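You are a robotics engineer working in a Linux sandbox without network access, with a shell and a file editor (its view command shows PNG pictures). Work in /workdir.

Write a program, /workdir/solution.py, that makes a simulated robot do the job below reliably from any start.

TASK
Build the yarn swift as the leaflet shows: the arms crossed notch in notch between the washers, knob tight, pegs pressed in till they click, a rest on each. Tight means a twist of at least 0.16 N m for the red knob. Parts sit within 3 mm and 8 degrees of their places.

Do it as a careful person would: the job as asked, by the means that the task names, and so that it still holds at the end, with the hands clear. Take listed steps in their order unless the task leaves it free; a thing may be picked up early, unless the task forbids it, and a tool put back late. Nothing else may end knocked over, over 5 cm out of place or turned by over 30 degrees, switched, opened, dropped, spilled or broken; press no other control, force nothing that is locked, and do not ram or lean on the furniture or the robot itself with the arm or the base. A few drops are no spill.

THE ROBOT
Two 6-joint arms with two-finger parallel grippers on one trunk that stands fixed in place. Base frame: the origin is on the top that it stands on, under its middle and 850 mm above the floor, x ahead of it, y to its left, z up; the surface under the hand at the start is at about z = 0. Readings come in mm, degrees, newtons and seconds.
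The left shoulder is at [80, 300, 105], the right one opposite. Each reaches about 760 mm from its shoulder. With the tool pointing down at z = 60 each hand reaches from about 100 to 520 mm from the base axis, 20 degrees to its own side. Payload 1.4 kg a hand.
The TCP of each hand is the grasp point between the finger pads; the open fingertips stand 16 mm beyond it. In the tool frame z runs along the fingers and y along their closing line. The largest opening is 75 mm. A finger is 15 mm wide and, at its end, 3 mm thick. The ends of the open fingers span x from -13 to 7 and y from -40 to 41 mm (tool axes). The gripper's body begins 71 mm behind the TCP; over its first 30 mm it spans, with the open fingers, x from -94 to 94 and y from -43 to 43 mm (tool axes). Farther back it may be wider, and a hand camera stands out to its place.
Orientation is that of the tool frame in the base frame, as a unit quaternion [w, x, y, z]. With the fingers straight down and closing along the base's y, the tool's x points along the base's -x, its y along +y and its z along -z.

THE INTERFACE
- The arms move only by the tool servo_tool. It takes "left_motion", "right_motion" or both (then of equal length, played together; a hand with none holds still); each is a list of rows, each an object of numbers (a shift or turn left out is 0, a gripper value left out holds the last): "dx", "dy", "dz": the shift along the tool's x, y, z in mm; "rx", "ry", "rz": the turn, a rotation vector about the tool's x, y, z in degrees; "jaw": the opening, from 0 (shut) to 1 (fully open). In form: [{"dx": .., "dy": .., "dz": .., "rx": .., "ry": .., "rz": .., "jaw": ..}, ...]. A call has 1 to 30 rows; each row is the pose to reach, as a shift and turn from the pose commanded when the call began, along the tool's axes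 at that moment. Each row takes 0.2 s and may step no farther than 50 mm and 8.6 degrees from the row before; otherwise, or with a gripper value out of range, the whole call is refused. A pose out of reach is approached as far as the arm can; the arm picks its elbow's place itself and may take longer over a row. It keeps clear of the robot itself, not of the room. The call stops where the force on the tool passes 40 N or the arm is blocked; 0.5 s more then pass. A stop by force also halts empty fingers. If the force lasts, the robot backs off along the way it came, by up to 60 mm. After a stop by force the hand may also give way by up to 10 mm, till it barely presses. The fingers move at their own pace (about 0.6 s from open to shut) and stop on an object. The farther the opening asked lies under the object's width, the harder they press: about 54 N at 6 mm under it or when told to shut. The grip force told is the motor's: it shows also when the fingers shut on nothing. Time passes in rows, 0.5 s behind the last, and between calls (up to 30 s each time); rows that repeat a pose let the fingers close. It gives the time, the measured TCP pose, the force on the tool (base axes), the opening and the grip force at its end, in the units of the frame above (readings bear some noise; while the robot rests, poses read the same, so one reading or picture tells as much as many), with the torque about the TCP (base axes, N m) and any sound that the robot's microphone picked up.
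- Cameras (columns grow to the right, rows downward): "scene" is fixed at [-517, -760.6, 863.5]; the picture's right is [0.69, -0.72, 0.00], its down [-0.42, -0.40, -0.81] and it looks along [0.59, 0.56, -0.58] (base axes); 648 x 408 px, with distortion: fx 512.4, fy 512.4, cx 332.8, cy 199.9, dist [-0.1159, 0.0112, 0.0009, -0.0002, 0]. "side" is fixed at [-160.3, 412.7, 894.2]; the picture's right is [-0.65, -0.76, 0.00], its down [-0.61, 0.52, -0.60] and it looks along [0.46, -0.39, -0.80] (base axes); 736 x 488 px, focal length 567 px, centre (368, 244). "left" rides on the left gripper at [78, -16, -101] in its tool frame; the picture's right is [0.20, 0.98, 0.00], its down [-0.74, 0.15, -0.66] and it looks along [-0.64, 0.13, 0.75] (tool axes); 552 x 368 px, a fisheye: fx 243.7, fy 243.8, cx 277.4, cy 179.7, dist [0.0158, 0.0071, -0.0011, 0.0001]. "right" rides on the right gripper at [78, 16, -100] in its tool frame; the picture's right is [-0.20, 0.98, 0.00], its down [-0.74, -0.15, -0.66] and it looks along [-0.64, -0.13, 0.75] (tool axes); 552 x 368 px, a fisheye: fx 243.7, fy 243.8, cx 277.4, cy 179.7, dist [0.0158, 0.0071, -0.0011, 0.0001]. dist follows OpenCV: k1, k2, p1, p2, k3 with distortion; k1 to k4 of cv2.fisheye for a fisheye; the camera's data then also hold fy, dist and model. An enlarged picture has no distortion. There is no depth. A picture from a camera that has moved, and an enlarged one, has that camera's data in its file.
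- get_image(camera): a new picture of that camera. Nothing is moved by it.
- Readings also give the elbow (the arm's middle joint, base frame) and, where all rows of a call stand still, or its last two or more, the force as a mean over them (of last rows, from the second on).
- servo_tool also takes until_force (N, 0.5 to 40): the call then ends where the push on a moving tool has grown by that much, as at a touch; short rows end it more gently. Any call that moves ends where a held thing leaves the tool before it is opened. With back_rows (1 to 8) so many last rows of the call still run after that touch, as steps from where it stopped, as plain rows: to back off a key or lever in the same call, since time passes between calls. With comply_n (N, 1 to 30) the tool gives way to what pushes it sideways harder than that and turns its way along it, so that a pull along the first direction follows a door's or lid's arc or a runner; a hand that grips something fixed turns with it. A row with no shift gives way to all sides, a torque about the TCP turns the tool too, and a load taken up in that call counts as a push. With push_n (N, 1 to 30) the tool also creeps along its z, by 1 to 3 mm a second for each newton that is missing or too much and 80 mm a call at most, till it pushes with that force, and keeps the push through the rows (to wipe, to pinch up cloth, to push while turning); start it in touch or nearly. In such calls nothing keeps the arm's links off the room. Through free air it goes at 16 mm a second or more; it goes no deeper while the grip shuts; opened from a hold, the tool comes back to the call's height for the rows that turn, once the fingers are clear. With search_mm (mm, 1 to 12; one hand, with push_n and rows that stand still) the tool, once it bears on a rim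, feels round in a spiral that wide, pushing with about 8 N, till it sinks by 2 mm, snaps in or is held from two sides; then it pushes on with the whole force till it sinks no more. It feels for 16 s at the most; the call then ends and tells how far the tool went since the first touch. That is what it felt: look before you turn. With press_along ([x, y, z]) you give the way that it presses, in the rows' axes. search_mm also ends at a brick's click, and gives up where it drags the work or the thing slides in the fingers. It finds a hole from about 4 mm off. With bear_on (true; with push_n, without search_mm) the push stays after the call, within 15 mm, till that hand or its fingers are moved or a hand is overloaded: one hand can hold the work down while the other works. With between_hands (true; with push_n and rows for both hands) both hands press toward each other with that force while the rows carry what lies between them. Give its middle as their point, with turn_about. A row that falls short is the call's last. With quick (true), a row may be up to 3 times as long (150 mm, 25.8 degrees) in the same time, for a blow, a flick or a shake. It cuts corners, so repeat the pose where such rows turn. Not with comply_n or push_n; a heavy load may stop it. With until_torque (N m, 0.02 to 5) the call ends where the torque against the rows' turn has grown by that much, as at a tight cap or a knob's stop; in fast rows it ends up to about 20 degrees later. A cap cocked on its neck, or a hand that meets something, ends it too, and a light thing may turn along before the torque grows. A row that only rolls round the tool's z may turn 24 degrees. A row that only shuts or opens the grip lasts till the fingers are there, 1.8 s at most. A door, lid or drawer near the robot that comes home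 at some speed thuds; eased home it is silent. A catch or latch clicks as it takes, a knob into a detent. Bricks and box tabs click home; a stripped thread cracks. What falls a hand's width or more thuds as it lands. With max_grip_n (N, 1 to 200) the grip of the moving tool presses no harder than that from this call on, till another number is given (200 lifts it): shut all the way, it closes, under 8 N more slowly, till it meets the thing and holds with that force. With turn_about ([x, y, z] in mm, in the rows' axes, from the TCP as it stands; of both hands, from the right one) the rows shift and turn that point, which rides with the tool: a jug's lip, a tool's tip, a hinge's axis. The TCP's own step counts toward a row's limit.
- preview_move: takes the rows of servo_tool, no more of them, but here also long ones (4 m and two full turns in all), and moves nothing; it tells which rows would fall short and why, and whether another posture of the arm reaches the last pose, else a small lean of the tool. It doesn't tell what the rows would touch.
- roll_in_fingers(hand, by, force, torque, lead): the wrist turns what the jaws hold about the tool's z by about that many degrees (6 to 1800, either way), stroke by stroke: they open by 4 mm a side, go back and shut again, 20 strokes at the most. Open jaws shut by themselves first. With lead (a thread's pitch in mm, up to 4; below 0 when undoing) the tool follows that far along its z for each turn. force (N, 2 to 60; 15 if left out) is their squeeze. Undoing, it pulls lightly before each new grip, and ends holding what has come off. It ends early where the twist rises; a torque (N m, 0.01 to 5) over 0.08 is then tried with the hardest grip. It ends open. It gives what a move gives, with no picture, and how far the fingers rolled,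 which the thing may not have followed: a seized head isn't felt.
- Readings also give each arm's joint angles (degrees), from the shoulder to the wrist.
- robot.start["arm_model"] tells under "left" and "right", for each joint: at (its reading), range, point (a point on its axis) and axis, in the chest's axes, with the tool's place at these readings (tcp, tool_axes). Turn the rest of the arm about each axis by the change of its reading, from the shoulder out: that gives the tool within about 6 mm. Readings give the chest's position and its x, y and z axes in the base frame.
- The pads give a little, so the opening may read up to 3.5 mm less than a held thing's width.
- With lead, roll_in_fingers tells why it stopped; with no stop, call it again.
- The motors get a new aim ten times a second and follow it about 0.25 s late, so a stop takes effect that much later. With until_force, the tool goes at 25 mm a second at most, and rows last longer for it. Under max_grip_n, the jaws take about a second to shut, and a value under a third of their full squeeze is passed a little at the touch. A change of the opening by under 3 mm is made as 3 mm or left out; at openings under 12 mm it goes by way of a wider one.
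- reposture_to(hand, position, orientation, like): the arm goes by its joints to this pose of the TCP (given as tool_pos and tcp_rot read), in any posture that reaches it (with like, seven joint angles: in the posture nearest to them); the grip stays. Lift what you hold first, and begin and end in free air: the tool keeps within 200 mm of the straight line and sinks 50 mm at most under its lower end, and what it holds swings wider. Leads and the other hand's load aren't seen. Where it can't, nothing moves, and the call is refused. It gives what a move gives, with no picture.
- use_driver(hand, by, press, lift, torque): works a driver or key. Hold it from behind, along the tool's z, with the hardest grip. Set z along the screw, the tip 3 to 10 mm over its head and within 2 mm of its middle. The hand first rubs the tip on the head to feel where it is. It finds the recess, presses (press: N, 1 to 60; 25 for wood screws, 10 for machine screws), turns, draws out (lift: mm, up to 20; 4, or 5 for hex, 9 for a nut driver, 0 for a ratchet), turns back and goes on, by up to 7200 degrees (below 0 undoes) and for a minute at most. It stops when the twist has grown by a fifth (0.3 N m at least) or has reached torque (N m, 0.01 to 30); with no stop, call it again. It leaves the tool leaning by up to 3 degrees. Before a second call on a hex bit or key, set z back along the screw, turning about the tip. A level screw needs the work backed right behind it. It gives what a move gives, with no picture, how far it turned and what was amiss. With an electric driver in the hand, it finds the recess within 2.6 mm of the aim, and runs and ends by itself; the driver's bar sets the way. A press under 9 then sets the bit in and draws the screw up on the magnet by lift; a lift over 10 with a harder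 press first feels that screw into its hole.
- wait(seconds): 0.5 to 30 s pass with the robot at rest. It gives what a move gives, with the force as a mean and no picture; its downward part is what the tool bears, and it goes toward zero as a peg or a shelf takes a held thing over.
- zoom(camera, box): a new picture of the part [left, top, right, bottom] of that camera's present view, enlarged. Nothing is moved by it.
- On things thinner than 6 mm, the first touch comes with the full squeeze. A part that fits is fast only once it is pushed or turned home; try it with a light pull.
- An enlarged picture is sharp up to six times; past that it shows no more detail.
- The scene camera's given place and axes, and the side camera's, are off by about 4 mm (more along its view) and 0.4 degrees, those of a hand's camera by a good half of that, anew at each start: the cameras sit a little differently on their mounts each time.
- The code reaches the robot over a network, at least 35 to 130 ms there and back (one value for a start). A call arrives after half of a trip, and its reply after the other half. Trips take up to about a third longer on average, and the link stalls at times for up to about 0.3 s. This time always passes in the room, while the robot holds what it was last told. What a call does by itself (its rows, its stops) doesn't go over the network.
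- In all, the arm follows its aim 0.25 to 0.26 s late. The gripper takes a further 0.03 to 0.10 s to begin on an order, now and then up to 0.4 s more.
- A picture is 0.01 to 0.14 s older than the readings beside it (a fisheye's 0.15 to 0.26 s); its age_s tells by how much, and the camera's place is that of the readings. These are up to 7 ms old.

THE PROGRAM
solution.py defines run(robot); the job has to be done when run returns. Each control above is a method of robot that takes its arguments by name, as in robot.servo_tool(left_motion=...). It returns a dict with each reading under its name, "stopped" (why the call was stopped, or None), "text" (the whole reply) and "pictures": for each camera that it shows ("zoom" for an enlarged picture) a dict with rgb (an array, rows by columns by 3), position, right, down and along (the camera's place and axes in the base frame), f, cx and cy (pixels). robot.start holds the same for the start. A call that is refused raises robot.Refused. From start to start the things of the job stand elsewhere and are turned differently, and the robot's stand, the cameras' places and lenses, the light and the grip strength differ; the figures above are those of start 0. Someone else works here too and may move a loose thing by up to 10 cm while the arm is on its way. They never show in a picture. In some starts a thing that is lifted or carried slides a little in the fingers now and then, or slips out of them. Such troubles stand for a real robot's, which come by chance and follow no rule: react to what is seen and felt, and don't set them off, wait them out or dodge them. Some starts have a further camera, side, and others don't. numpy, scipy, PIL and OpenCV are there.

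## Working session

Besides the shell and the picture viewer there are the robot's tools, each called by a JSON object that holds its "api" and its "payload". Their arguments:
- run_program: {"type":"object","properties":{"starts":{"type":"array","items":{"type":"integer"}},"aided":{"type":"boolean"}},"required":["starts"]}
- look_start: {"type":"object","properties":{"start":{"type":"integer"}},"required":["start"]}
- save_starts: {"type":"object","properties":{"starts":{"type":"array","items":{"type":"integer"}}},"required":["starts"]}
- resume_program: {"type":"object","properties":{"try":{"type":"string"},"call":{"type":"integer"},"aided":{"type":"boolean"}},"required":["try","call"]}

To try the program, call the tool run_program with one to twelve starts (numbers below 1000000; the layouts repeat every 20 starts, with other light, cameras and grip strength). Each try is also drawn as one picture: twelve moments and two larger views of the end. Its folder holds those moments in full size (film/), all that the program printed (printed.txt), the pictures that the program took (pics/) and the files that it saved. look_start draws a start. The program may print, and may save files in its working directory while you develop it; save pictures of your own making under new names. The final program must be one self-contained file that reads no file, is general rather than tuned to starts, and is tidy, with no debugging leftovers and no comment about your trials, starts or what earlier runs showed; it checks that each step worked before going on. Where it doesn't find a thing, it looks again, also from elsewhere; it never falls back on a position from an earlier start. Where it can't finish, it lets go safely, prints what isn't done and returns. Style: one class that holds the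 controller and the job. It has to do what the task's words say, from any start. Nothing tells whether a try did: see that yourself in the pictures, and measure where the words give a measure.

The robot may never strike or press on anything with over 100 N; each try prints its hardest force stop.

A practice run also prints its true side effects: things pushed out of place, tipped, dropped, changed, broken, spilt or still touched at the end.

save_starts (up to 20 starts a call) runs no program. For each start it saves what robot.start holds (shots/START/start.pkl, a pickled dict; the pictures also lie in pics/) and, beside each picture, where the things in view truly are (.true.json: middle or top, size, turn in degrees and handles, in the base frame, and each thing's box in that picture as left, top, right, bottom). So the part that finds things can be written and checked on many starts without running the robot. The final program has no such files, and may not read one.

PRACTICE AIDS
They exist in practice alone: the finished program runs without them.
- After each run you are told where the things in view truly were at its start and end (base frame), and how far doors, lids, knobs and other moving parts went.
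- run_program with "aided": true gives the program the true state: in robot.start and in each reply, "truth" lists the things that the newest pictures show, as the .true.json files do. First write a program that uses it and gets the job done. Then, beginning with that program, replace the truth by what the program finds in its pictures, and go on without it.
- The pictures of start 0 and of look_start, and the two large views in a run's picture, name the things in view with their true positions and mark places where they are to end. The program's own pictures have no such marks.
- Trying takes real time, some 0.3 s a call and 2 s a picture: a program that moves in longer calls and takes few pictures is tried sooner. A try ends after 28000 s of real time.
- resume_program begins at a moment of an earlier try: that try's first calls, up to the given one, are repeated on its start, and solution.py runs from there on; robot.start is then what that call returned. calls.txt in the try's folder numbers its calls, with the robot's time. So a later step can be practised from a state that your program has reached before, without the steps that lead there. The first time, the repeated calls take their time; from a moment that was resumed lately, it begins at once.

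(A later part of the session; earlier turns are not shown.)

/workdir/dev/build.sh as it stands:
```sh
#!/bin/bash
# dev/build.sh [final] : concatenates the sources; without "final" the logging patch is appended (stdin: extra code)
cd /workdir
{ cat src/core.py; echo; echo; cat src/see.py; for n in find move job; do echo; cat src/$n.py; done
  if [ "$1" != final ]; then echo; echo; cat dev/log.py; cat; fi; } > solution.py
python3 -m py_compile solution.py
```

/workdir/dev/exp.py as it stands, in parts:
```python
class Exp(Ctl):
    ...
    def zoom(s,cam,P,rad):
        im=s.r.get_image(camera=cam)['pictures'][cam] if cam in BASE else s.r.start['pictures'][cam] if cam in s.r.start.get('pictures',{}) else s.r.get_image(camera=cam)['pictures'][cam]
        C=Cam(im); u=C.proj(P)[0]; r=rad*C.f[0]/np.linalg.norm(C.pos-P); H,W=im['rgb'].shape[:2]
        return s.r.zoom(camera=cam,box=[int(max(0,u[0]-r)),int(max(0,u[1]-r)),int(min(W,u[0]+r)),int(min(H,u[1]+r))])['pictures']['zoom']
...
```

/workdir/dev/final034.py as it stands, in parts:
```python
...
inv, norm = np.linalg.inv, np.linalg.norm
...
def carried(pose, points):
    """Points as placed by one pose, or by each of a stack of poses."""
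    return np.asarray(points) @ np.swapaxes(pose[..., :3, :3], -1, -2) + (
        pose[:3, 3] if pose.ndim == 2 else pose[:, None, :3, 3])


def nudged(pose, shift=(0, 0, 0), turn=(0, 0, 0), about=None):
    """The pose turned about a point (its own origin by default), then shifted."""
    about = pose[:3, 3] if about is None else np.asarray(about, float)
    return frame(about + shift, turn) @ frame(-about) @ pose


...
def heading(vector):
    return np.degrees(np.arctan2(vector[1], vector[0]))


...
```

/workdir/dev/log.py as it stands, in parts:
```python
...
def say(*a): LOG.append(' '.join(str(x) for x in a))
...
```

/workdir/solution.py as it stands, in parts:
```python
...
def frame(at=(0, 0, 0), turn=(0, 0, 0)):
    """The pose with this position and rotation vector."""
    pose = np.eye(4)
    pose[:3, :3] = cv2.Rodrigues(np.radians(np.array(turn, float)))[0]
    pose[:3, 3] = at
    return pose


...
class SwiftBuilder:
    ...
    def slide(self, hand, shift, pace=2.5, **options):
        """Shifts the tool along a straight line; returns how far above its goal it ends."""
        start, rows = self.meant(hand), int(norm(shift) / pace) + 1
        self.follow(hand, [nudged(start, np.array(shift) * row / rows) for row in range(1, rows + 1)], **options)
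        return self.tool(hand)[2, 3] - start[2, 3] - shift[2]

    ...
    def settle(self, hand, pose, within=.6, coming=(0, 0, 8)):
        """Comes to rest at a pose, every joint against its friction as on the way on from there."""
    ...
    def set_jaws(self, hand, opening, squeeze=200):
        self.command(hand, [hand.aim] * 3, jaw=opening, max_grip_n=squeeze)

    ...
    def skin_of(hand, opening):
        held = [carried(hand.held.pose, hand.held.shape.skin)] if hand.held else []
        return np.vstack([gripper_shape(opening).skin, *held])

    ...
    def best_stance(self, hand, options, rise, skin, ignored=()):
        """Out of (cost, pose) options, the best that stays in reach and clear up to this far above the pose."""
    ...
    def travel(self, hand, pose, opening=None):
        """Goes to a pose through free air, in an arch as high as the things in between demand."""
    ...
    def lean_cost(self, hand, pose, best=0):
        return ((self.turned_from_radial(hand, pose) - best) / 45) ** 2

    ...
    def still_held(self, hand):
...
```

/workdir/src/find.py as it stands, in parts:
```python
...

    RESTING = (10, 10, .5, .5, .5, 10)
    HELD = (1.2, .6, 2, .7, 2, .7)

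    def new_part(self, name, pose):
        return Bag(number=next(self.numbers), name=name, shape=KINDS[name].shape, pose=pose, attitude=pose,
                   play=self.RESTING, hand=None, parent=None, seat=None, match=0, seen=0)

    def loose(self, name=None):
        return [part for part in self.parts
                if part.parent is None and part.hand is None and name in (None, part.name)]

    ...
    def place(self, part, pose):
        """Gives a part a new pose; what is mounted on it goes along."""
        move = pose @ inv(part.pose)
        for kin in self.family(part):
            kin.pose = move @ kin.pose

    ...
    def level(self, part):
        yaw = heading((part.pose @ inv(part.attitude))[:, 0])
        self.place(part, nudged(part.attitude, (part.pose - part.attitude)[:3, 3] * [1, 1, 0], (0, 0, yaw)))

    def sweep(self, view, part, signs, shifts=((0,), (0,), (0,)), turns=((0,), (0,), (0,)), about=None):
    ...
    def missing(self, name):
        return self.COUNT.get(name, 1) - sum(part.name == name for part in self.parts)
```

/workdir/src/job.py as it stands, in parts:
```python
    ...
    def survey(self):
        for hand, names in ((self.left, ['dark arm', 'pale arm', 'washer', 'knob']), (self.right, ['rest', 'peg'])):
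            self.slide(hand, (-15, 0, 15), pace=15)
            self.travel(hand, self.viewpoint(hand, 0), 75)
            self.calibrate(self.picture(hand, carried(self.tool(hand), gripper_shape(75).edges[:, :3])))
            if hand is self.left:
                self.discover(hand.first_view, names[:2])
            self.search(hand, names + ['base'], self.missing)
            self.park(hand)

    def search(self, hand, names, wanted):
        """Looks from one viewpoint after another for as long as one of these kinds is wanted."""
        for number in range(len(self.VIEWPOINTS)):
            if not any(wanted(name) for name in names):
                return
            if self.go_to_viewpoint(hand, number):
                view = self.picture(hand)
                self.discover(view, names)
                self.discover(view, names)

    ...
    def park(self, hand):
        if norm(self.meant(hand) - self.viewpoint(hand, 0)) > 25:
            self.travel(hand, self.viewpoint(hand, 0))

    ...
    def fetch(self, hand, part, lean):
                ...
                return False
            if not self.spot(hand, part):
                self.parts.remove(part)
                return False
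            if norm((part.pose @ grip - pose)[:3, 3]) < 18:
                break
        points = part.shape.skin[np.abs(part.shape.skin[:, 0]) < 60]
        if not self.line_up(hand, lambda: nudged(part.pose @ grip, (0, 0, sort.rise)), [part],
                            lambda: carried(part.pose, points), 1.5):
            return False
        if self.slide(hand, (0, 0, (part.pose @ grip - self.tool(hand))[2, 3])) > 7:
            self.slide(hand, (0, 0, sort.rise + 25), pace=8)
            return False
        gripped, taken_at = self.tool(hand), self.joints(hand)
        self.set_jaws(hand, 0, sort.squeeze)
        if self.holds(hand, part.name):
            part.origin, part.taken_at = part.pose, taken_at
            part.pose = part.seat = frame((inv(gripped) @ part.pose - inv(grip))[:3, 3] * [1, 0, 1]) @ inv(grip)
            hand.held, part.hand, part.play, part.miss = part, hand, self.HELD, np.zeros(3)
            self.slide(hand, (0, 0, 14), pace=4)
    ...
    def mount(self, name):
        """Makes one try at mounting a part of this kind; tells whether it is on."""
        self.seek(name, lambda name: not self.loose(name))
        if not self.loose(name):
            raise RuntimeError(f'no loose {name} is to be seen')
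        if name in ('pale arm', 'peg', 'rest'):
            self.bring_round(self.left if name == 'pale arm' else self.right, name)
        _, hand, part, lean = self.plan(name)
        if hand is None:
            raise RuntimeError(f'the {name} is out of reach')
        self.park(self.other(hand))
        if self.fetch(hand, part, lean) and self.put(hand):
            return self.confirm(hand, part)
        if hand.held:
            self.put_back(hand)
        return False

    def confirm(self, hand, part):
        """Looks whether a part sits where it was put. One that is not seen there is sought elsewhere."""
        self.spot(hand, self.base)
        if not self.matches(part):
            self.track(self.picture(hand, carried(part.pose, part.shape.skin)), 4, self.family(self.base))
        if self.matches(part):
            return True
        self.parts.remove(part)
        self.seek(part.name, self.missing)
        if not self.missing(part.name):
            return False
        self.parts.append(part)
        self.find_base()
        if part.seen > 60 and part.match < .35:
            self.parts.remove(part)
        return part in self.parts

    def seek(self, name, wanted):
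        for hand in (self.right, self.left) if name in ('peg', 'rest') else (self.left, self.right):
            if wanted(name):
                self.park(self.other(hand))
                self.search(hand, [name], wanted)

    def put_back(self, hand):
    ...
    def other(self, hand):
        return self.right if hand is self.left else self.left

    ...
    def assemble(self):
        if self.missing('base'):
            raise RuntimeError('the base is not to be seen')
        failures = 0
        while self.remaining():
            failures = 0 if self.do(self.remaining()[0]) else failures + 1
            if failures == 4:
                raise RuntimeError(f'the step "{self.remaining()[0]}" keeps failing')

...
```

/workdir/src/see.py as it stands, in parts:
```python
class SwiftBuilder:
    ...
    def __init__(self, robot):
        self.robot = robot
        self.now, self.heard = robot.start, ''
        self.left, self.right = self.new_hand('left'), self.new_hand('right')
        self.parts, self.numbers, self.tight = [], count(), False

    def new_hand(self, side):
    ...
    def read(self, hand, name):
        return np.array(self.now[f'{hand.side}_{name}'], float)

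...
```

```bash
cd /workdir && cat dev/ed.py && mkdir -p dev/bak040 && cp src/*.py dev/bak040/ && cat > /tmp/e1.py <<'EOF'
def sub(path, a, b):
    s=open(path).read(); assert s.count(a)==1,(path,a,s.count(a)); open(path,'w').write(s.replace(a,b))
sub('src/find.py',"""    RESTING = (10, 10, .5, .5, .5, 10)
""","""    RESTING = (10, 10, .5, .5, .5, 10)
    STRAYED = (10, 10, 5, .5, .5, 10)  # on its board or on the table beside it
""")
sub('src/find.py',"""                   play=self.RESTING, hand=None, parent=None, seat=None, match=0, seen=0)""",
"""                   play=self.STRAYED if self.surveyed else self.RESTING, hand=None, parent=None, seat=None, match=0, seen=0)""")
sub('src/find.py',"""        yaw = heading((part.pose @ inv(part.attitude))[:, 0])
        self.place(part, nudged(part.attitude, (part.pose - part.attitude)[:3, 3] * [1, 1, 0], (0, 0, yaw)))
""","""        \"\"\"Lays a loose part flat on its support, or on the table if it was seen to lie that low.\"\"\"
        (x, y, z), yaw = (part.pose - part.attitude)[:3, 3], heading((part.pose @ inv(part.attitude))[:, 0])
        self.place(part, nudged(part.attitude, (x, y, -self.BOARD * (z < -self.BOARD / 2)), (0, 0, yaw)))
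""")
sub('src/see.py',"""        self.parts, self.numbers, self.tight = [], count(), False
""","""        self.parts, self.numbers = [], count()
        self.surveyed = self.tight = False
""")
sub('src/job.py',"""            self.search(hand, names + ['base'], self.missing)
            self.park(hand)
""","""            self.search(hand, names + ['base'], self.missing)
            self.park(hand)
        self.surveyed = True
""")
sub('src/job.py',"""                            lambda: carried(part.pose, points), 1.5):
            return False
""","""                            lambda: carried(part.pose, points), 1.5):
            part.play = self.STRAYED
            return False
""")
sub('src/job.py',"""        self.seek(name, lambda name: not self.loose(name))
""","""        self.seek(name)
""")
sub('src/job.py',"""        self.seek(part.name, self.missing)
""","""        self.seek(part.name)
""")
sub('src/job.py',"""    def seek(self, name, wanted):
        for hand in (self.right, self.left) if name in ('peg', 'rest') else (self.left, self.right):
            if wanted(name):
                self.park(self.other(hand))
                self.search(hand, [name], wanted)
""","""    def seek(self, name):
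        for hand in (self.right, self.left) if name in ('peg', 'rest') else (self.left, self.right):
            if self.missing(name):
                self.park(self.other(hand))
                self.search(hand, [name])
""")
sub('src/job.py',"""self.search(hand, names + ['base'], self.missing)""","""self.search(hand, names + ['base'])""")
sub('src/job.py',"""    def search(self, hand, names, wanted):
        \"\"\"Looks from one viewpoint after another for as long as one of these kinds is wanted.\"\"\"
        for number in range(len(self.VIEWPOINTS)):
            if not any(wanted(name) for name in names):
""","""    def search(self, hand, names):
        \"\"\"Looks from one viewpoint after another for as long as a part of these kinds is missing.\"\"\"
        for number in range(len(self.VIEWPOINTS)):
            if not any(self.missing(name) for name in names):
""")
sub('src/job.py',"if failures == 4:","if failures == 6:")
EOF
python3 /tmp/e1.py && cat dev/exp_drag.py | head -40; grep -n "wanted" src/*.py
```

```text
def sub(f,a,b):
    f=f'/workdir/src/{f}.py' if '/' not in f else f; s=open(f).read(); assert s.count(a)>=1,(f,a); open(f,'w').write(s.replace(a,b))
def between(f,a,b,new):
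    f=f'/workdir/src/{f}.py' if '/' not in f else f; s=open(f).read(); i=s.index(a); j=s.index(b,i) if b else len(s); open(f,'w').write(s[:i]+new+s[j:])
_survey=SwiftBuilder.survey; _jaws=SwiftBuilder.set_jaws
def survey(b):
    rng=np.random.default_rng(int(abs(b.now['right_force'][0]*10+b.now['left_force'][1]*100+b.now['right_tool_pos'][2]*1000+b.now['left_tool_pos'][2]*70))); _survey(b)
    if rng.random()<.4: return
    at=b.base.pose[:3,3].copy(); to=at+rng.uniform(70,100)*direction(rng.uniform(0,360)); to[1]=np.clip(to[1],-105,68); say('DRAG',at,to)
    hand=b.left if to[1]>-20 else b.right; old=b.base.pose
    pose=lambda:pointing(b.base.pose[:3,3]+[0,0,42],heading(at-hand.foot),32)
    b.travel(hand,nudged(pose(),(0,0,85)),70); b.spot(hand,b.base); b.settle(hand,nudged(pose(),(0,0,80)),2); b.slide(hand,(0,0,-80),pace=8)
    _jaws(b,hand,0,30); b.slide(hand,to-at,pace=8); _jaws(b,hand,70); b.slide(hand,(0,0,85),pace=10)
    b.place(b.base,nudged(old,to-at)); b.park(hand); b.place(b.base,old)
def set_jaws(b,hand,opening,squeeze=200):
    if squeeze==25 and not getattr(b,'probed',0):
        b.probed=1; _jaws(b,hand,0,200); b.pull_tight(hand,b.base.pose[:3,3],6); b.swing(hand,b.base.pose[:3,3],6,pace=4); _jaws(b,hand,46)
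    _jaws(b,hand,opening,squeeze)
SwiftBuilder.survey=survey; SwiftBuilder.set_jaws=set_jaws
```

```bash
cd /workdir && cat > dev/exp_drop.py <<'EOF'
_put=SwiftBuilder.put
def put(b,hand):
    name=hand.held.name; done=vars(b).setdefault('dropped',[])
    if name in('washer','knob','rest') and name not in done:
        done.append(name); side=np.sign(hand.foot[1]); part=hand.held
        at=np.array([{'washer':330,'knob':250,'rest':170}[name],{'washer':115,'knob':115,'rest':130}[name]*side,0.])
        best=b.best_stance(hand,[(b.lean_cost(hand,p),p) for p in [frame(at+(0,0,8),(0,0,y))@inv(part.pose) for y in range(0,360,15)]],40,b.skin_of(hand,60))[1]
        if best is not None:
            say('DROP',name,at); b.travel(hand,nudged(best,(0,0,40))); b.settle(hand,nudged(best,(0,0,15)),2); b.slide(hand,(0,0,-15)); b.set_jaws(hand,60); b.slide(hand,(0,0,30),pace=8)
            return b.still_held(hand)
    return _put(b,hand)
SwiftBuilder.put=put
EOF
dev/build.sh < dev/exp_drop.py && wc -l solution.py
```

```text
1524 solution.py
```

{"api": "run_program", "payload": {"starts": [94,99,95,81], "aided": true}}

```text
start 94: the program ran to its end; ended at 1419 s after 688 calls; force stops 0; side effects: none; picture: runs/041_start94/film.png
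truly, at the start (base frame, mm): swift base middle [285.0, -20.0, 50.0], turned 0.0 degrees; dark swift arm middle [320.0, 285.0, 17.0], turned -90.0 degrees; nylon washer middle [242.0, 358.0, 13.0], turned -37.0 degrees; yarn rest middle [266.0, -227.0, 16.0], turned -91.0 degrees; yarn rest middle [264.0, -291.0, 16.0], turned -91.0 degrees; pale swift arm middle [395.0, 285.0, 17.0], turned -90.0 degrees; nylon washer middle [235.0, 285.0, 13.0], turned -90.0 degrees; yarn rest middle [263.0, -355.0, 16.0], turned -91.0 degrees; yarn rest middle [261.0, -419.0, 16.0], turned -91.0 degrees; swift peg middle [345.0, -229.0, 67.0], turned -91.0 degrees; swift peg middle [344.0, -292.0, 67.0], turned -91.0 degrees; swift peg middle [343.0, -356.0, 67.0], turned -91.0 degrees; swift peg middle [341.0, -420.0, 67.0], turned -91.0 degrees; red knob middle [224.0, 208.0, 20.0], turned -107.0 degrees; arm board middle [305.0, 285.0, 4.0], turned -90.0 degrees; peg board middle [303.0, -324.0, 14.0], turned -91.0 degrees
truly, at the end (base frame, mm): swift base middle [285.0, -20.0, 50.0], turned 0.0 degrees; dark swift arm middle [286.0, -20.0, 68.0], turned -80.0 degrees; nylon washer middle [285.0, -20.0, 82.0], turned -101.0 degrees; yarn rest middle [175.0, -41.0, 86.0], turned -38.0 degrees; yarn rest middle [396.0, 0.0, 84.0], turned 78.0 degrees; pale swift arm middle [285.0, -20.0, 68.0], turned 11.0 degrees; nylon washer middle [285.0, -19.0, 55.0], turned -28.0 degrees; yarn rest middle [265.0, 90.0, 85.0], turned 157.0 degrees; yarn rest middle [306.0, -131.0, 85.0], turned 50.0 degrees; swift peg middle [175.0, -41.0, 116.0], turned -97.0 degrees; swift peg middle [306.0, -131.0, 116.0], turned 12.0 degrees; swift peg middle [266.0, 90.0, 116.0], turned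 -154.0 degrees; swift peg middle [396.0, 0.0, 115.0], turned 128.0 degrees; red knob middle [285.0, -20.0, 98.0], turned -167.0 degrees; arm board middle [305.0, 285.0, 4.0], turned -90.0 degrees; peg board middle [303.0, -324.0, 14.0], turned -91.0 degrees
truly, parts that move: eyelet press ram slides from 0 (shut) to 22 (open) mm: -0 at the start, -0 to -0 on the way, -0 at the end; parcel scale tare button slides from 0 (shut) to 2 (open) mm: -0 at the start, -0 to -0 on the way, -0 at the end; eyelet press lever turns from 0 (shut) to 50 (open) degrees: -0 at the start, -0 to -0 on the way, -0 at the end
calls 688 steps 18 real 2544

start 99: the program ran to its end; ended at 1355 s after 667 calls; force stops 0; side effects: none; picture: runs/041_start99/film.png
truly, at the start (base frame, mm): swift base middle [282.0, -33.0, 50.0], turned 0.0 degrees; dark swift arm middle [320.0, 285.0, 17.0], turned -90.0 degrees; nylon washer middle [243.0, 394.0, 13.0], turned -113.0 degrees; yarn rest middle [251.0, -226.0, 16.0], turned -90.0 degrees; yarn rest middle [251.0, -290.0, 16.0], turned -90.0 degrees; pale swift arm middle [395.0, 285.0, 17.0], turned -90.0 degrees; nylon washer middle [235.0, 285.0, 13.0], turned -90.0 degrees; yarn rest middle [250.0, -354.0, 16.0], turned -90.0 degrees; yarn rest middle [262.0, -428.0, 16.0], turned 52.0 degrees; swift peg middle [331.0, -227.0, 67.0], turned -90.0 degrees; swift peg middle [331.0, -291.0, 67.0], turned -90.0 degrees; swift peg middle [330.0, -355.0, 67.0], turned -90.0 degrees; swift peg middle [330.0, -419.0, 67.0], turned -90.0 degrees; red knob middle [238.0, 184.0, 20.0], turned 108.0 degrees; arm board middle [305.0, 285.0, 4.0], turned -90.0 degrees; peg board middle [291.0, -323.0, 14.0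], turned -90.0 degrees
truly, at the end (base frame, mm): swift base middle [280.0, -31.0, 50.0], turned -2.0 degrees; dark swift arm middle [281.0, -31.0, 68.0], turned -82.0 degrees; nylon washer middle [280.0, -31.0, 82.0], turned 157.0 degrees; yarn rest middle [392.0, -16.0, 84.0], turned 72.0 degrees; yarn rest middle [265.0, 80.0, 85.0], turned 54.0 degrees; pale swift arm middle [280.0, -31.0, 68.0], turned 8.0 degrees; nylon washer middle [280.0, -30.0, 55.0], turned -27.0 degrees; yarn rest middle [295.0, -142.0, 85.0], turned 62.0 degrees; yarn rest middle [170.0, -47.0, 86.0], turned 94.0 degrees; swift peg middle [170.0, -47.0, 117.0], turned -102.0 degrees; swift peg middle [296.0, -142.0, 116.0], turned 1.0 degrees; swift peg middle [266.0, 80.0, 116.0], turned -167.0 degrees; swift peg middle [392.0, -15.0, 115.0], turned 117.0 degrees; red knob middle [280.0, -31.0, 98.0], turned 45.0 degrees; peg board middle [291.0, -323.0, 14.0], turned -90.0 degrees; arm board middle [305.0, 285.0, 4.0], turned -90.0 degrees
truly, parts that move: eyelet press ram slides from 0 (shut) to 22 (open) mm: -0 at the start, -0 to -0 on the way, -0 at the end; work table second drawer slides from 0 (shut) to 296 (open) mm: 0 at the start, 0 to 0 on the way, 0 at the end; parcel scale tare button slides from 0 (shut) to 2 (open) mm: -0 at the start, -0 to -0 on the way, -0 at the end; eyelet press lever turns from 0 (shut) to 50 (open) degrees: -0 at the start, -0 to -0 on the way, -0 at the end
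calls 667 steps 18 real 2478

start 95: the program ran to its end; ended at 376 s after 214 calls; force stops 0; side effects: none; picture: runs/041_start95/film.png
truly, at the start (base frame, mm): swift base middle [283.0, -34.0, 50.0], turned 1.0 degrees; dark swift arm middle [320.0, 285.0, 17.0], turned -90.0 degrees; nylon washer middle [231.0, 332.0, 13.0], turned -5.0 degrees; yarn rest middle [262.0, -226.0, 16.0], turned -89.0 degrees; yarn rest middle [263.0, -290.0, 16.0], turned -89.0 degrees; pale swift arm middle [395.0, 285.0, 17.0], turned -90.0 degrees; nylon washer middle [235.0, 285.0, 13.0], turned -90.0 degrees; yarn rest middle [264.0, -354.0, 16.0], turned -89.0 degrees; yarn rest middle [265.0, -418.0, 16.0], turned -89.0 degrees; swift peg middle [342.0, -225.0, 67.0], turned -89.0 degrees; swift peg middle [343.0, -289.0, 67.0], turned -89.0 degrees; swift peg middle [344.0, -353.0, 67.0], turned -89.0 degrees; swift peg middle [345.0, -417.0, 67.0], turned -89.0 degrees; red knob middle [235.0, 195.0, 20.0], turned -90.0 degrees; peg board middle [304.0, -322.0, 14.0], turned -89.0 degrees; arm board middle [305.0, 285.0, 4.0], turned -90.0 degrees
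truly, at the end (base frame, mm): swift base middle [283.0, -34.0, 50.0], turned 1.0 degrees; dark swift arm middle [283.0, -34.0, 68.0], turned -104.0 degrees; nylon washer middle [284.0, -34.0, 82.0], turned -102.0 degrees; yarn rest middle [262.0, -226.0, 16.0], turned -89.0 degrees; yarn rest middle [263.0, -290.0, 16.0], turned -89.0 degrees; pale swift arm middle [283.0, -34.0, 68.0], turned -14.0 degrees; nylon washer middle [283.0, -34.0, 55.0], turned -79.0 degrees; yarn rest middle [264.0, -354.0, 16.0], turned -89.0 degrees; yarn rest middle [265.0, -418.0, 16.0], turned -89.0 degrees; swift peg middle [342.0, -225.0, 67.0], turned -89.0 degrees; swift peg middle [343.0, -289.0, 67.0], turned -89.0 degrees; swift peg middle [344.0, -353.0, 67.0], turned -89.0 degrees; swift peg middle [345.0, -417.0, 67.0], turned -89.0 degrees; red knob middle [203.0, 129.0, 12.0], turned -91.0 degrees; arm board middle [305.0, 285.0, 4.0], turned -90.0 degrees; peg board middle [304.0, -322.0, 14.0], turned -89.0 degrees
truly, parts that move: label printer power switch turns from -7 (shut) to 7 (open) degrees: -7 at the start, -7 to -7 on the way, -7 at the end; eyelet press ram slides from 0 (shut) to 22 (open) mm: -0 at the start, -0 to -0 on the way, -0 at the end
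Stopped: the step "knob" keeps failing. Not done: knob, tighten, peg, peg, peg, peg, rest, rest, rest, rest.
calls 214 steps 11 real 591

start 81: the program ran to its end; ended at 603 s after 294 calls; force stops 0; side effects: none; picture: runs/041_start81/film.png
truly, at the start (base frame, mm): swift base middle [285.0, -20.0, 50.0], turned 0.0 degrees; dark swift arm middle [320.0, 285.0, 17.0], turned -90.0 degrees; nylon washer middle [235.0, 375.0, 13.0], turned -90.0 degrees; yarn rest middle [265.0, -226.0, 16.0], turned -90.0 degrees; yarn rest middle [265.0, -290.0, 16.0], turned -90.0 degrees; pale swift arm middle [395.0, 285.0, 17.0], turned -90.0 degrees; nylon washer middle [223.0, 273.0, 13.0], turned -109.0 degrees; yarn rest middle [265.0, -354.0, 16.0], turned -90.0 degrees; yarn rest middle [265.0, -418.0, 16.0], turned -90.0 degrees; swift peg middle [345.0, -226.0, 67.0], turned -90.0 degrees; swift peg middle [345.0, -290.0, 67.0], turned -90.0 degrees; swift peg middle [345.0, -354.0, 67.0], turned -90.0 degrees; swift peg middle [345.0, -418.0, 67.0], turned -90.0 degrees; red knob middle [235.0, 195.0, 20.0], turned -90.0 degrees; peg board middle [305.0, -322.0, 14.0], turned -90.0 degrees; arm board middle [305.0, 285.0, 4.0], turned -90.0 degrees
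truly, at the end (base frame, mm): swift base middle [285.0, -20.0, 50.0], turned 0.0 degrees; dark swift arm middle [285.0, -20.0, 68.0], turned -103.0 degrees; nylon washer middle [286.0, -20.0, 82.0], turned 160.0 degrees; yarn rest middle [265.0, -226.0, 16.0], turned -90.0 degrees; yarn rest middle [265.0, -290.0, 16.0], turned -90.0 degrees; pale swift arm middle [286.0, -20.0, 68.0], turned -13.0 degrees; nylon washer middle [286.0, -20.0, 55.0], turned -173.0 degrees; yarn rest middle [265.0, -354.0, 16.0], turned -90.0 degrees; yarn rest middle [265.0, -418.0, 16.0], turned -90.0 degrees; swift peg middle [345.0, -226.0, 67.0], turned -90.0 degrees; swift peg middle [345.0, -290.0, 67.0], turned -90.0 degrees; swift peg middle [345.0, -354.0, 67.0], turned -90.0 degrees; swift peg middle [345.0, -418.0, 67.0], turned -90.0 degrees; red knob middle [257.0, 124.0, 14.0], turned -103.0 degrees; arm board middle [305.0, 285.0, 4.0], turned -90.0 degrees; peg board middle [305.0, -322.0, 14.0], turned -90.0 degrees
truly, parts that move: eyelet press ram slides from 0 (shut) to 22 (open) mm: -0 at the start, -0 to -0 on the way, -0 at the end
Stopped: the step "knob" keeps failing. Not done: knob, tighten, peg, peg, peg, peg, rest, rest, rest, rest.
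calls 294 steps 11 real 1102
```

```bash
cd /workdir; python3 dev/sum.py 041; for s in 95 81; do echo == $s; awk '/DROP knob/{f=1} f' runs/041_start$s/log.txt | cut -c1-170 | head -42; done
```

```text
start81 |0was 36s |1was wig 62s |2dar 53s |3pal wig wig wig insert130F wig wig wig insert153F wig wig wig insert177F wig wig wig insert201F wig 300s |4was wig 63s |5kno 31s |6kno line_up277F fetch277F 13s |7kno line_up281F fetch281F 7s |8kno line_up285F fetch285F 7s |9kno line_up289F fetch289F 7s |10kno line_up293F fetch293F REMAINING ['knob', 'tighten', 'peg', 'peg', 'peg', tw 
start94 |0was 35s |1was wig 68s |2dar wig wig wig insert97F wig 119s |3pal wig wig wig insert161F wig wig wig insert187F wig 205s |4was 45s |5kno 28s |6kno 40s |7tig fin 185s |8peg IN. @16 74s |9peg T60 IN. @16 89s |10peg T90 IN. @16 70s |11peg T90 IN. @16 84s |12res 49s |13res 77s |14res 58s |15res T90 85s |16res T90 spot653F fetch653F 27s |17res REMAINING [] t 1419.1 tw 0.28,0.34,0.33
start95 |0was 27s |1was wig 65s |2dar 48s |3pal wig 57s |4was 49s |5kno 34s |6kno fetch185F 18s |7kno fetch191F 10s |8kno fetch199F 13s |9kno fetch206F 13s |10kno fetch213F REMAINING ['knob', 'tighten', 'peg', 'peg', 'peg', tw 
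start99 |0was 43s |1was 59s |2dar wig 65s |3pal wig wig wig 102s |4was wig 65s |5kno 28s |6kno line_up200F fetch200F 10s |7kno 38s |8tig fin 186s |9peg IN. @16 76s |10peg T60 out. insert395F IN. @13 142s |11peg T90 out. insert447F IN. @16 113s |12peg T90 IN. @16 99s |13res 34s |14res 61s |15res 55s |16res T90 80s |17res T90 REMAINING [] t 1355.3 tw 0.36,0.7
== 95
DROP knob [250. 115.   0.]
   travel 169 left [248.  117.   67.5] yaw -45 lean 25 True err [-0.7  1.3  1.9]
    settle 170 off 1.1 trim [-0.2 -0.4 -0.4  0.3  0.   0. ]
    slide 171 [  0.   0. -15.] short 1.4 lat [-0.1  0.1] F [-1.6 -1.1  2.3] T [0.07 0.04 0.03] w 28.8 27.3
    jaws 172 (60,) F [-0.3 -1.   2.5] T [0.08 0.05 0.05] w 59.8 0.1
    slide 173 [ 0.  0. 30.] short 2.7 lat [0.5 0.5] F [-0.4  0.4 -3.6] T [-0.04 -0.05  0.03] w 59.8 0.0
    jaws 174 (60,) F [-0.6  0.  -3.7] T [-0.02 -0.03  0.08] w 59.8 0.0
    slide 175 [ 0.  0. 25.] short 1.6 lat [0.9 0.6] F [-0.5 -0.3 -3.7] T [ 0.   -0.03  0.06] w 59.8 0.1
STEP 6 knob call 175 left 10 t 306.2
   travel 176 left [230. 300. 168.] yaw -0 lean 0 True err [8.8 0.2 1.1]
    track 177 F 7  ^dar96/217[-7.8,0.6,0.1]y74.6(76) ^pal79/182y-15.1(-14) ^was82/40 bas63/302[-8.0,0.5,0.4] kno92/190
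   discover missing []
    track 177 F 7  ^dar96/219[-7.9,0.3,0.2]y74.4(76) ^pal79/183y-15.2(-14) ^was84/38 bas64/304[-8.1,0.2,0.5] kno91/192
   discover missing []
  plan knob 0.2 left [197.  133.3  -0.9] 25
   travel 178 left [194.8 134.5  69.1] yaw -30 lean 25 True err [-0.3  2.1  1.1]
    track 179 F 10  ^pal38/211y-15.2(-14) kno76/194[3.1,-4.9,0.4]
   spot 179 True 
    settle 180 off 1.0 trim [-0.2 -0.4 -0.4  0.3  0.   0. ]
    track 181 Z 4  kno75/193[2.8,-2.1,-0.5]
    settle 182 off 0.9 trim [-0.2 -0.4 -0.4  0.3  0.   0. ]
    track 183 Z 4  kno76/194[2.7,-1.9,-0.5]
   line_up 183 True 
    slide 184 [  0.    0.  -26.5] short 11.2 lat [-0.3  0.5] F [-4.4  0.3 17.1] T [ 0.4  -0.13  0.21] w 46.7 0.1
    slide 185 [ 0.  0. 51.] short 2.0 lat [0.9 0.9] F [-0.3 -0.5 -3.7] T [-0.07 -0.05  0.02] w 46.7 0.1
   fetch 185 False 
STEP 7 knob call 185 left 10 t 323.8
  plan knob 0.0 left [205.7 127.1  -0.1] 25
   travel 186 left [203.9 128.9  69.8] yaw -45 lean 25 True err [ 0.3 -0.8  2.8]
    track 187 F 10  ^dar45/228y74.4(76) ^pal46/237y-15.2(-14) kno77/196[3.1,-2.5,-0.2]
   spot 187 True 
    settle 188 off 0.3 trim [-0.2 -0.4 -0.4  0.3  0.   0. ]
    track 189 Z 4  kno74/194[3.0,-2.5,-0.2]
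   line_up 189 True 
    slide 190 [  0.    0.  -26.8] short 11.2 lat [-0.7  0.2] F [-4.8  0.9 19. ] T [ 0.31 -0.22  0.14] w 46.7 0.0
    slide 191 [ 0.  0. 51.] short 2.5 lat [0.1 0.9] F [-0.9 -0.2 -3.8] T [-0.04 -0.11  0.07] w 46.7 0.0
   fetch 191 False 
STEP 8 knob call 191 left 10 t 334.1
  plan knob 0.0 left [206.  126.6   0.2] 25
   travel 192 left [204.2 128.3  70.2] yaw -45 lean 25 True err [-0.2  1.2  3.5]
    track 193 F 10  ^dar45/231y74.4(76) ^pal49/230y-15.2(-14) kno79/196[2.9,-1.5,0.5]
   spot 193 True 
== 81
DROP knob [250. 115.   0.]
   travel 264 left [247.6 116.4  67. ] yaw -30 lean 25 True err [-2.1  1.2  1.1]
    settle 265 off 1.7 trim [ 0.2 -0.2 -0.3 -0.1  0.2  0.3]
    slide 266 [  0.   0. -15.] short 0.8 lat [-1.7 -0.5] F [-0.6 -0.4  3. ] T [0.03 0.03 0.03] w 28.9 25.3
    jaws 267 (60,) F [-0.7 -1.   2. ] T [0.09 0.07 0.06] w 59.9 0.1
    slide 268 [ 0.  0. 30.] short 1.5 lat [-0.1 -0.9] F [-1.2 -0.6 -3.6] T [-0.03 -0.08  0.02] w 59.9 0.1
    jaws 269 (60,) F [-0.1  1.2 -4.6] T [-0.03 -0.08  0.02] w 59.9 0.0
    slide 270 [ 0.  0. 25.] short 1.4 lat [-0.5 -0.6] F [-0.3  0.5 -3.4] T [-0.06 -0.06  0.01] w 59.9 0.1
STEP 6 knob call 270 left 10 t 558.2
   travel 271 left [230. 300. 168.] yaw -0 lean 0 True err [-0.1 -0.8 -0.8]
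    track 272 F 7  ^pal72/201[-6.9,-1.1,-0.1]y-13.6(-13) ^dar96/221y76.3(77) ^was87/63 bas59/317[-6.3,-1.5,0.5] kno69/207
   discover missing []
    track 272 F 7  ^pal72/202[-6.6,-0.6,-0.1]y-13.6(-13) ^dar96/222y76.3(77) ^was88/63 bas59/315[-5.9,-1.0,0.5] kno69/207
   discover missing []
  plan knob 0.1 left [252.  126.8   5.1] 25
   travel 273 left [249.8 128.1  75. ] yaw -30 lean 25 True err [-0.8  1.3  1.3]
    track 274 F 10  ^pal33/220y-13.6(-13) ^dar45/293y76.3(77) ^was46/92 bas38/593[-5.9,-1.0,0.5] ^was0/38 kno56/194[0.5,-6.2,2.6]
   spot 274 True 
    settle 276 off 1.0 trim [-0.   0.3 -0.4 -0.2  0.2  0.1]
    track 277 Z 4  kno33/193[0.5,-6.2,2.6]
    track 277 Z 4  kno33/193[0.5,-6.2,2.6]
   line_up 277 False 
   fetch 277 False 
STEP 7 knob call 277 left 10 t 570.8
  plan knob 0.4 left [257.5 117.8   5. ] 25
   travel 278 left [255.3 119.1  75. ] yaw -30 lean 25 True err [-0.5 -0.1 -2.2]
    track 279 F 10  ^pal22/187y-6.5(-13) ^dar34/279y83.5(77) ^was42/92 bas70/533[1.5,-5.0,0.6] kno62/194[-3.0,-3.6,-0.2]
   spot 279 True 
    settle 280 off 0.5 trim [-0.   0.3 -0.4 -0.2  0.2  0.1]
    track 281 Z 4  kno43/193[-3.0,-3.6,-0.2]
    track 281 Z 4  kno43/193[-3.0,-3.6,-0.2]
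   line_up 281 False 
   fetch 281 False 
STEP 8 knob call 281 left 10 t 577.6
  plan knob 0.7 left [254.  120.5   2.2] 25
   travel 282 left [251.9 121.7  72.2] yaw -30 lean 25 True err [1.  0.7 0.1]
    track 283 F 10  ^pal72/216y-13.5(-13) ^dar88/315y76.3(77) ^was88/107 bas74/544[0.7,-3.7,0.6] kno62/196[1.3,-4.3,-4.5]
   spot 283 True 
    settle 284 off 0.3 trim [-0.   0.3 -0.4 -0.2  0.2  0.1]
    track 285 Z 4  kno42/193[1.3,-4.3,-4.5]
    track 285 Z 4  kno42/193[1.3,-4.3,-4.5]
   line_up 285 False 
```

```bash
cd /workdir && cat dev/show.py | head -30; python3 dev/show.py 041_start95 181 189 && cp /tmp/v/m.png /tmp/v/a.png; python3 dev/show.py 041_start81 277 285 && cp /tmp/v/m.png /tmp/v/b.png; python3 -c "
from PIL import Image
a,b=Image.open('/tmp/v/a.png'),Image.open('/tmp/v/b.png'); m=Image.new('RGB',(max(a.width,b.width),a.height+b.height)); m.paste(a,(0,0)); m.paste(b,(0,a.height)); m.save('/tmp/v/c.png'); print(m.size)"
```

```text
exec(open('/workdir/dev/off.py').read())
ns=[int(x) for x in sys.argv[2:]]
shown(sys.argv[1],ns,cols=min(3,len(ns)) if len(ns)!=4 else 2)
(1104, 1104)
```

View /tmp/v/c.png

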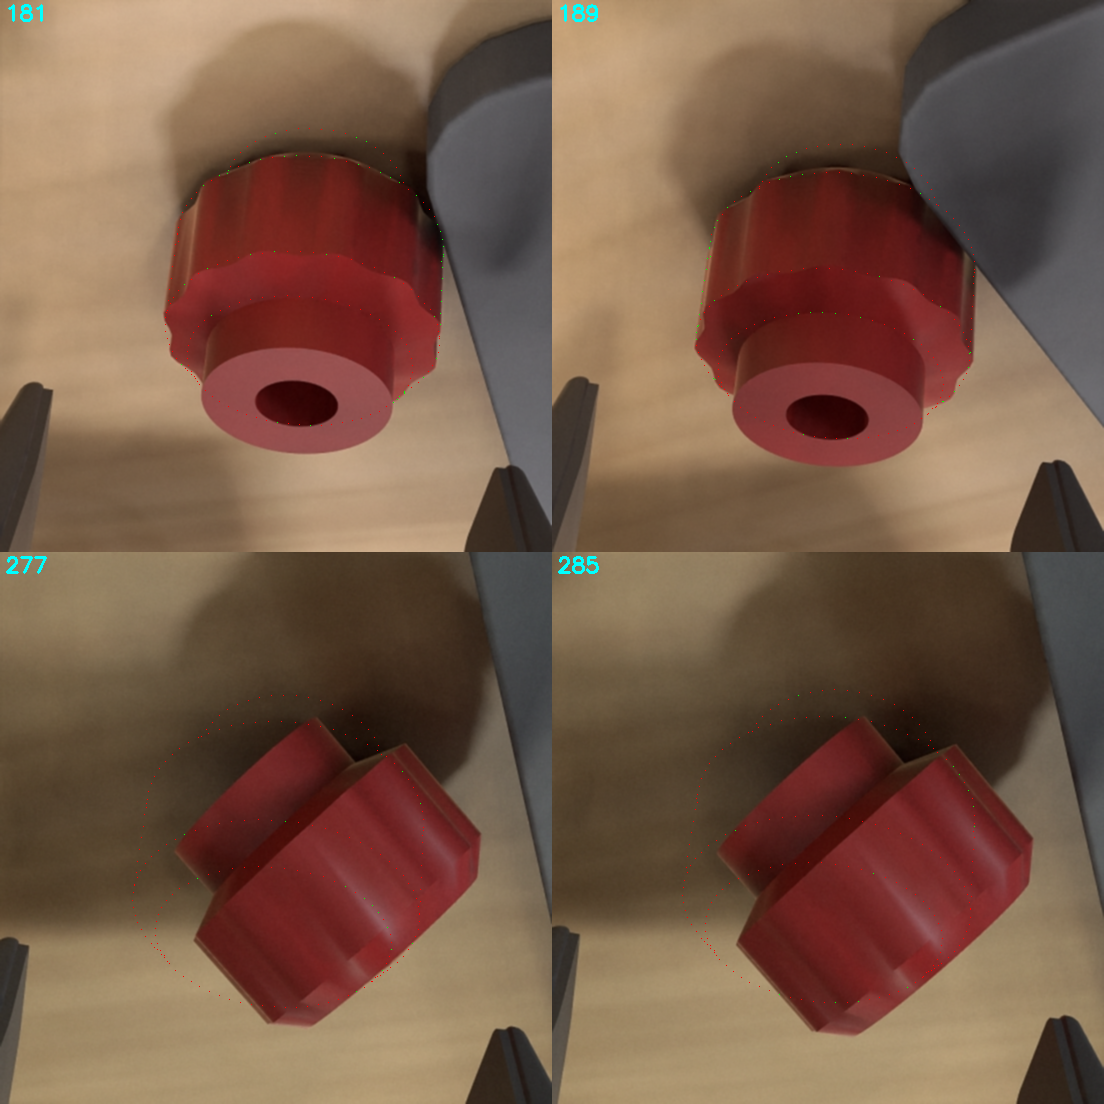

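```bash
cd /workdir && awk '/^STEP 3/{f=1} /^STEP 4/{f=0} f' runs/041_start81/log.txt | cut -c1-175 | sed -n 8,75p
```

```text
   line_up 101 True 
    slide 102 [  0.    0.  -22.7] short -0.5 lat [-0.6 -0. ] F [ 0.6 -1.   1.4] T [0.05 0.1  0.04] w 48.5 0.1
    jaws 103 (0, 200) F [-0.7 -0.9  3.8] T [0.34 0.15 0.06] w 29.2 53.2
    slide 104 [ 0.  0. 14.] short -3.9 lat [-1.5  0.6] F [-1.1 -0.3 -3. ] T [ 0.02 -0.03  0.02] w 29.2 53.4
    slide 105 [ 0.  0. 22.] short -5.5 lat [-2.4  0.8] F [-0.6 -0.8 -4.5] T [ 0.05 -0.08  0.09] w 29.2 53.4
   fetch 105 True 
   travel 106 left [324.6   5.9 126.3] yaw -15 lean 25 True err [-0.4  0.3 -1. ]
    track 107 F 10  *pal96/196[0.8,-0.3,0.2]y-14.6(-13) ^dar98/344y75.1(76) bas77/161[-0.5,0.0,0.6]
   spot 107 True 
    settle 109 off 1.6 trim [-0.1 -0.7 -0.1 -0.6  0.3 -0.1]
    track 110 Z 4  *pal100/122[1.9,0.4,0.5]y-14.9(-14) ^dar97/149y75.4(76) bas88/223[1.6,0.7,0.7]
   line_up 110 True 
    settle 113 off 0.7 trim [-0.2 -0.7 -0.5 -0.3  0.1 -0. ]
    slide 114 [-0.  0. -6.] short 1.5 lat [-0.3 -0.8] F [ 1.3 -5.2  1.2] T [0.02 0.01 0.07] w 29.2 52.9
    slide 115 [-0.  0. -6.] short 0.6 lat [-0.1  0.1] F [ 3.  -5.1  0.9] T [0.07 0.   0.06] w 29.2 52.9
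    slide 116 [-0.   0.  -4.6] short 0.5 lat [-0. -0.] F [ 1.9 -5.   0.9] T [0.02 0.03 0.08] w 29.2 53.5
   lower 116 True 
    track 117 F 4  *pal97/196[1.4,0.3,0.9]y-14.7(-14) ^dar96/390y75.5(76) bas89/111[2.0,0.2,0.5]
    slide 118 [ 0.2 -0.  -6. ] short 0.4 lat [ 0.3 -0.1] F [ 0.9 -3.2  0.9] T [0.04 0.03 0.05] w 29.2 52.6
    slide 119 [ 0.2 -0.  -6. ] short 3.0 lat [ 0.3 -0.3] F [ 1.  -2.5  1.8] T [ 0.04 -0.01  0.02] w 29.2 53.0
    slide 120 [ 0.1 -0.  -6. ] short 4.9 lat [-0.1  0. ] F [ 0.7 -2.8  2.4] T [0.09 0.07 0.05] w 29.2 53.3
   lower 120 False 
   wiggle 122 None 
    slide 123 [ 0. -0. -6.] short 8.0 lat [0.3 0.1] F [ 1.  -4.8  4.3] T [0.22 0.16 0.01] w 29.2 53.0
   lower 123 False 
   wiggle 125 None 
    slide 126 [ 0. -0. -6.] short 8.0 lat [0.3 0.1] F [ 0.3 -2.7  3.2] T [0.15 0.1  0.07] w 29.2 52.5
   lower 126 False 
   wiggle 128 None 
    slide 129 [ 0. -0. -6.] short 8.7 lat [-0.  -0.1] F [ 0.9 -3.8  6.2] T [0.2  0.13 0.04] w 29.2 52.9
   lower 129 False 
    slide 130 [ 0.   0.  45.6] short 3.0 lat [ 0.8 -0. ] F [-1.9  1.2 -4.1] T [-0.03 -0.09 -0.01] w 29.2 53.4
   insert 130 False 
   travel 131 left [323.3   5.9 126.1] yaw -14 lean 25 True err [-0.8  0.4  2.6]
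    track 132 F 10  *pal95/196[2.2,0.0,-0.3]y-15.0(-14) ^dar96/357y75.4(76) bas79/153[1.9,-0.2,0.4]
   spot 132 True 
    settle 133 off 1.3 trim [-0.2 -0.7 -0.5 -0.3  0.1 -0. ]
    track 134 Z 4  *pal99/121[2.6,0.2,1.9]y-14.5(-14) ^dar95/149y75.3(76) bas66/221[3.6,-0.9,0.3]
   line_up 134 True 
    settle 136 off 0.6 trim [-0.2 -0.7 -0.5 -0.3  0.1 -0. ]
    slide 137 [ 0. -0. -6.] short 0.8 lat [-0.2 -0.5] F [ 3.3 -6.1  0.7] T [ 0.07 -0.01  0.07] w 29.6 52.8
    slide 138 [ 0. -0. -6.] short -0.3 lat [0.6 0.6] F [ 3.  -7.1  1.1] T [ 0.07 -0.01  0.1 ] w 29.6 53.0
    slide 139 [ 0.  -0.  -3.7] short -0.1 lat [0.6 0.5] F [ 3.9 -6.9  1.3] T [ 0.04 -0.02  0.09] w 29.6 53.4
   lower 139 True 
    track 140 F 4  *pal98/194[2.3,-0.6,0.6]y-14.7(-14) ^dar96/391y75.3(76) bas87/130[2.7,-0.5,0.8]
    slide 141 [-0.2  0.1 -6. ] short 1.6 lat [0.3 0.4] F [ 2.3 -5.3  0.4] T [0.06 0.   0.09] w 29.6 53.5
    slide 142 [-0.2  0.1 -6. ] short 1.6 lat [0.3 0.1] F [ 1.8 -4.5  0.6] T [0.06 0.   0.07] w 29.6 53.1
    slide 143 [-0.2  0.1 -6. ] short 5.3 lat [0.1 0.4] F [ 2.1 -2.3  3.3] T [0.15 0.11 0.02] w 29.6 52.9
   lower 143 False 
   wiggle 145 None 
    slide 146 [ 0. -0. -6.] short 8.2 lat [0.7 0.2] F [ 1.4 -3.8  3.8] T [ 0.2   0.14 -0.02] w 29.6 53.2
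   lower 146 False 
   wiggle 148 None 
    slide 149 [ 0. -0. -6.] short 7.8 lat [0.6 0.3] F [ 1.9 -3.8  4.3] T [0.19 0.12 0.05] w 29.6 52.7
   lower 149 False 
   wiggle 151 None 
    slide 152 [ 0. -0. -6.] short 9.1 lat [0.6 0.2] F [ 1.9 -5.1  5.8] T [0.2  0.1  0.06] w 29.6 52.8
   lower 152 False 
    slide 153 [ 0.   0.  46.1] short 4.1 lat [ 1.2 -0.3] F [-1.7  1.5 -5. ] T [-0.07 -0.1   0.  ] w 29.6 53.0
   insert 153 False 
   travel 154 left [325.5   4.5 127.1] yaw -14 lean 23 True err [ 0.1 -0.4  2.8]
    track 155 F 10  *pal95/198[2.9,-0.8,-0.5]y-14.9(-14) ^dar97/334y74.7(76) bas88/146[2.2,-0.6,0.4]
   spot 155 True 
    settle 156 off 0.3 trim [-0.2 -0.7 -0.5 -0.3  0.1 -0. ]
    track 157 Z 4  *pal97/120[2.8,-0.2,1.8]y-15.5(-15) ^dar94/151y74.5(76) bas67/223[4.3,-1.4,0.3]
   line_up 157 True 
    settle 159 off 0.5 trim [-0.2 -0.7 -0.5 -0.3  0.1 -0. ]
    slide 160 [ 0. -0. -6.] short 0.5 lat [-0.   0.2] F [ 2.7 -6.1  1. ] T [ 0.04 -0.02  0.07] w 29.6 53.4
```

```bash
cd /workdir && awk '/^STEP 3/{f=1} /^STEP 4/{f=0} f' runs/041_start81/log.txt | cut -c1-150 | tail -24; cat > solution.py <<'EOF'
import numpy as np
def show(r,tag):
    o=r.get_image(camera='left')
    print(tag,[{k:v for k,v in t.items() if k not in('box','size','name')} for t in o['truth'] if 'swift arm' in t['name']])
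def run(robot):
    show(robot,'stuck')
    robot.zoom(camera='left',box=[200,90,360,250])
    robot.servo_tool(left_motion=[dict(dz=-4,dx=0)]*2)
    robot.servo_tool(left_motion=[dict(jaw=34/75)]*4)
    show(robot,'loose')
    robot.zoom(camera='left',box=[200,90,360,250])
EOF
```

```text
    track 205 Z 4  *pal100/132[3.0,-1.5,0.5]y-13.4(-13) ^dar96/142y76.8(77) bas93/183[2.7,-1.5,0.4] ^was100/32
   line_up 205 True 
    settle 209 off 0.5 trim [-0.2  0.2 -0.7 -0.4  0.1 -0.2]
    slide 210 [-0.  0. -6.] short 0.9 lat [0.5 0.7] F [-1.  -0.8  2.6] T [0.08 0.03 0.09] w 29.2 53.0
    slide 211 [-0.  0. -6.] short 2.3 lat [ 1.  -0.4] F [-0.5 -1.3  1.9] T [ 0.06 -0.02  0.04] w 29.2 53.2
    slide 212 [-0.  0. -6.] short 2.5 lat [ 0.8 -0.2] F [-1.  -1.4  2.4] T [ 0.03 -0.02  0.07] w 29.2 52.5
   lower 212 True 
    track 213 F 4  *pal94/206[3.4,-2.8,-0.1]y-13.5(-13) ^dar96/382y76.6(77) bas85/70[2.6,-2.4,0.6]
    slide 214 [-0.1 -0.1 -6. ] short 3.3 lat [ 1.4 -0.5] F [-0.4  0.1  1.9] T [0.05 0.   0.06] w 29.2 53.0
    slide 215 [-0.1 -0.1 -6. ] short 2.2 lat [ 0.8 -0.2] F [ 0.  -0.3  2.2] T [0.09 0.01 0.06] w 29.2 53.1
    slide 216 [-0.1 -0.1 -6. ] short 6.7 lat [ 0.9 -0.2] F [-0.5 -1.1  5.9] T [0.18 0.18 0.09] w 29.2 52.5
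   lower 216 False 
   wiggle 218 None 
    slide 219 [ 0.  -0.  -2.8] short -2.9 lat [ 1.4 -0.1] F [ 1.3 -3.7  1.3] T [0.07 0.04 0.03] w 29.2 52.5
   lower 219 True 
    track 220 Z 4  *pal91/155[2.8,-2.6,0.8]y-13.2(-13) ^dar95/149y76.7(77) bas91/194[3.7,-2.7,0.7]
    looks_down pal True [0.  0.2 0.6] 0.91
   insert 220 True 
    jaws 221 (44,) F [ 1.  -4.9  0.9] T [0.09 0.04 0.06] w 44.4 0.1
    slide 222 [ 0.  0. 41.] short -2.3 lat [ 3.4 -2.3] F [-0.5  0.2 -3.1] T [-0.07 -0.09  0.04] w 44.4 0.1
   put 222 True 
    track 223 F 10  ^pal84/254y-13.4(-13) ^dar95/368y76.6(77) bas89/143[3.6,-1.5,0.6]
   spot 223 True 
   confirm 223 True 
```

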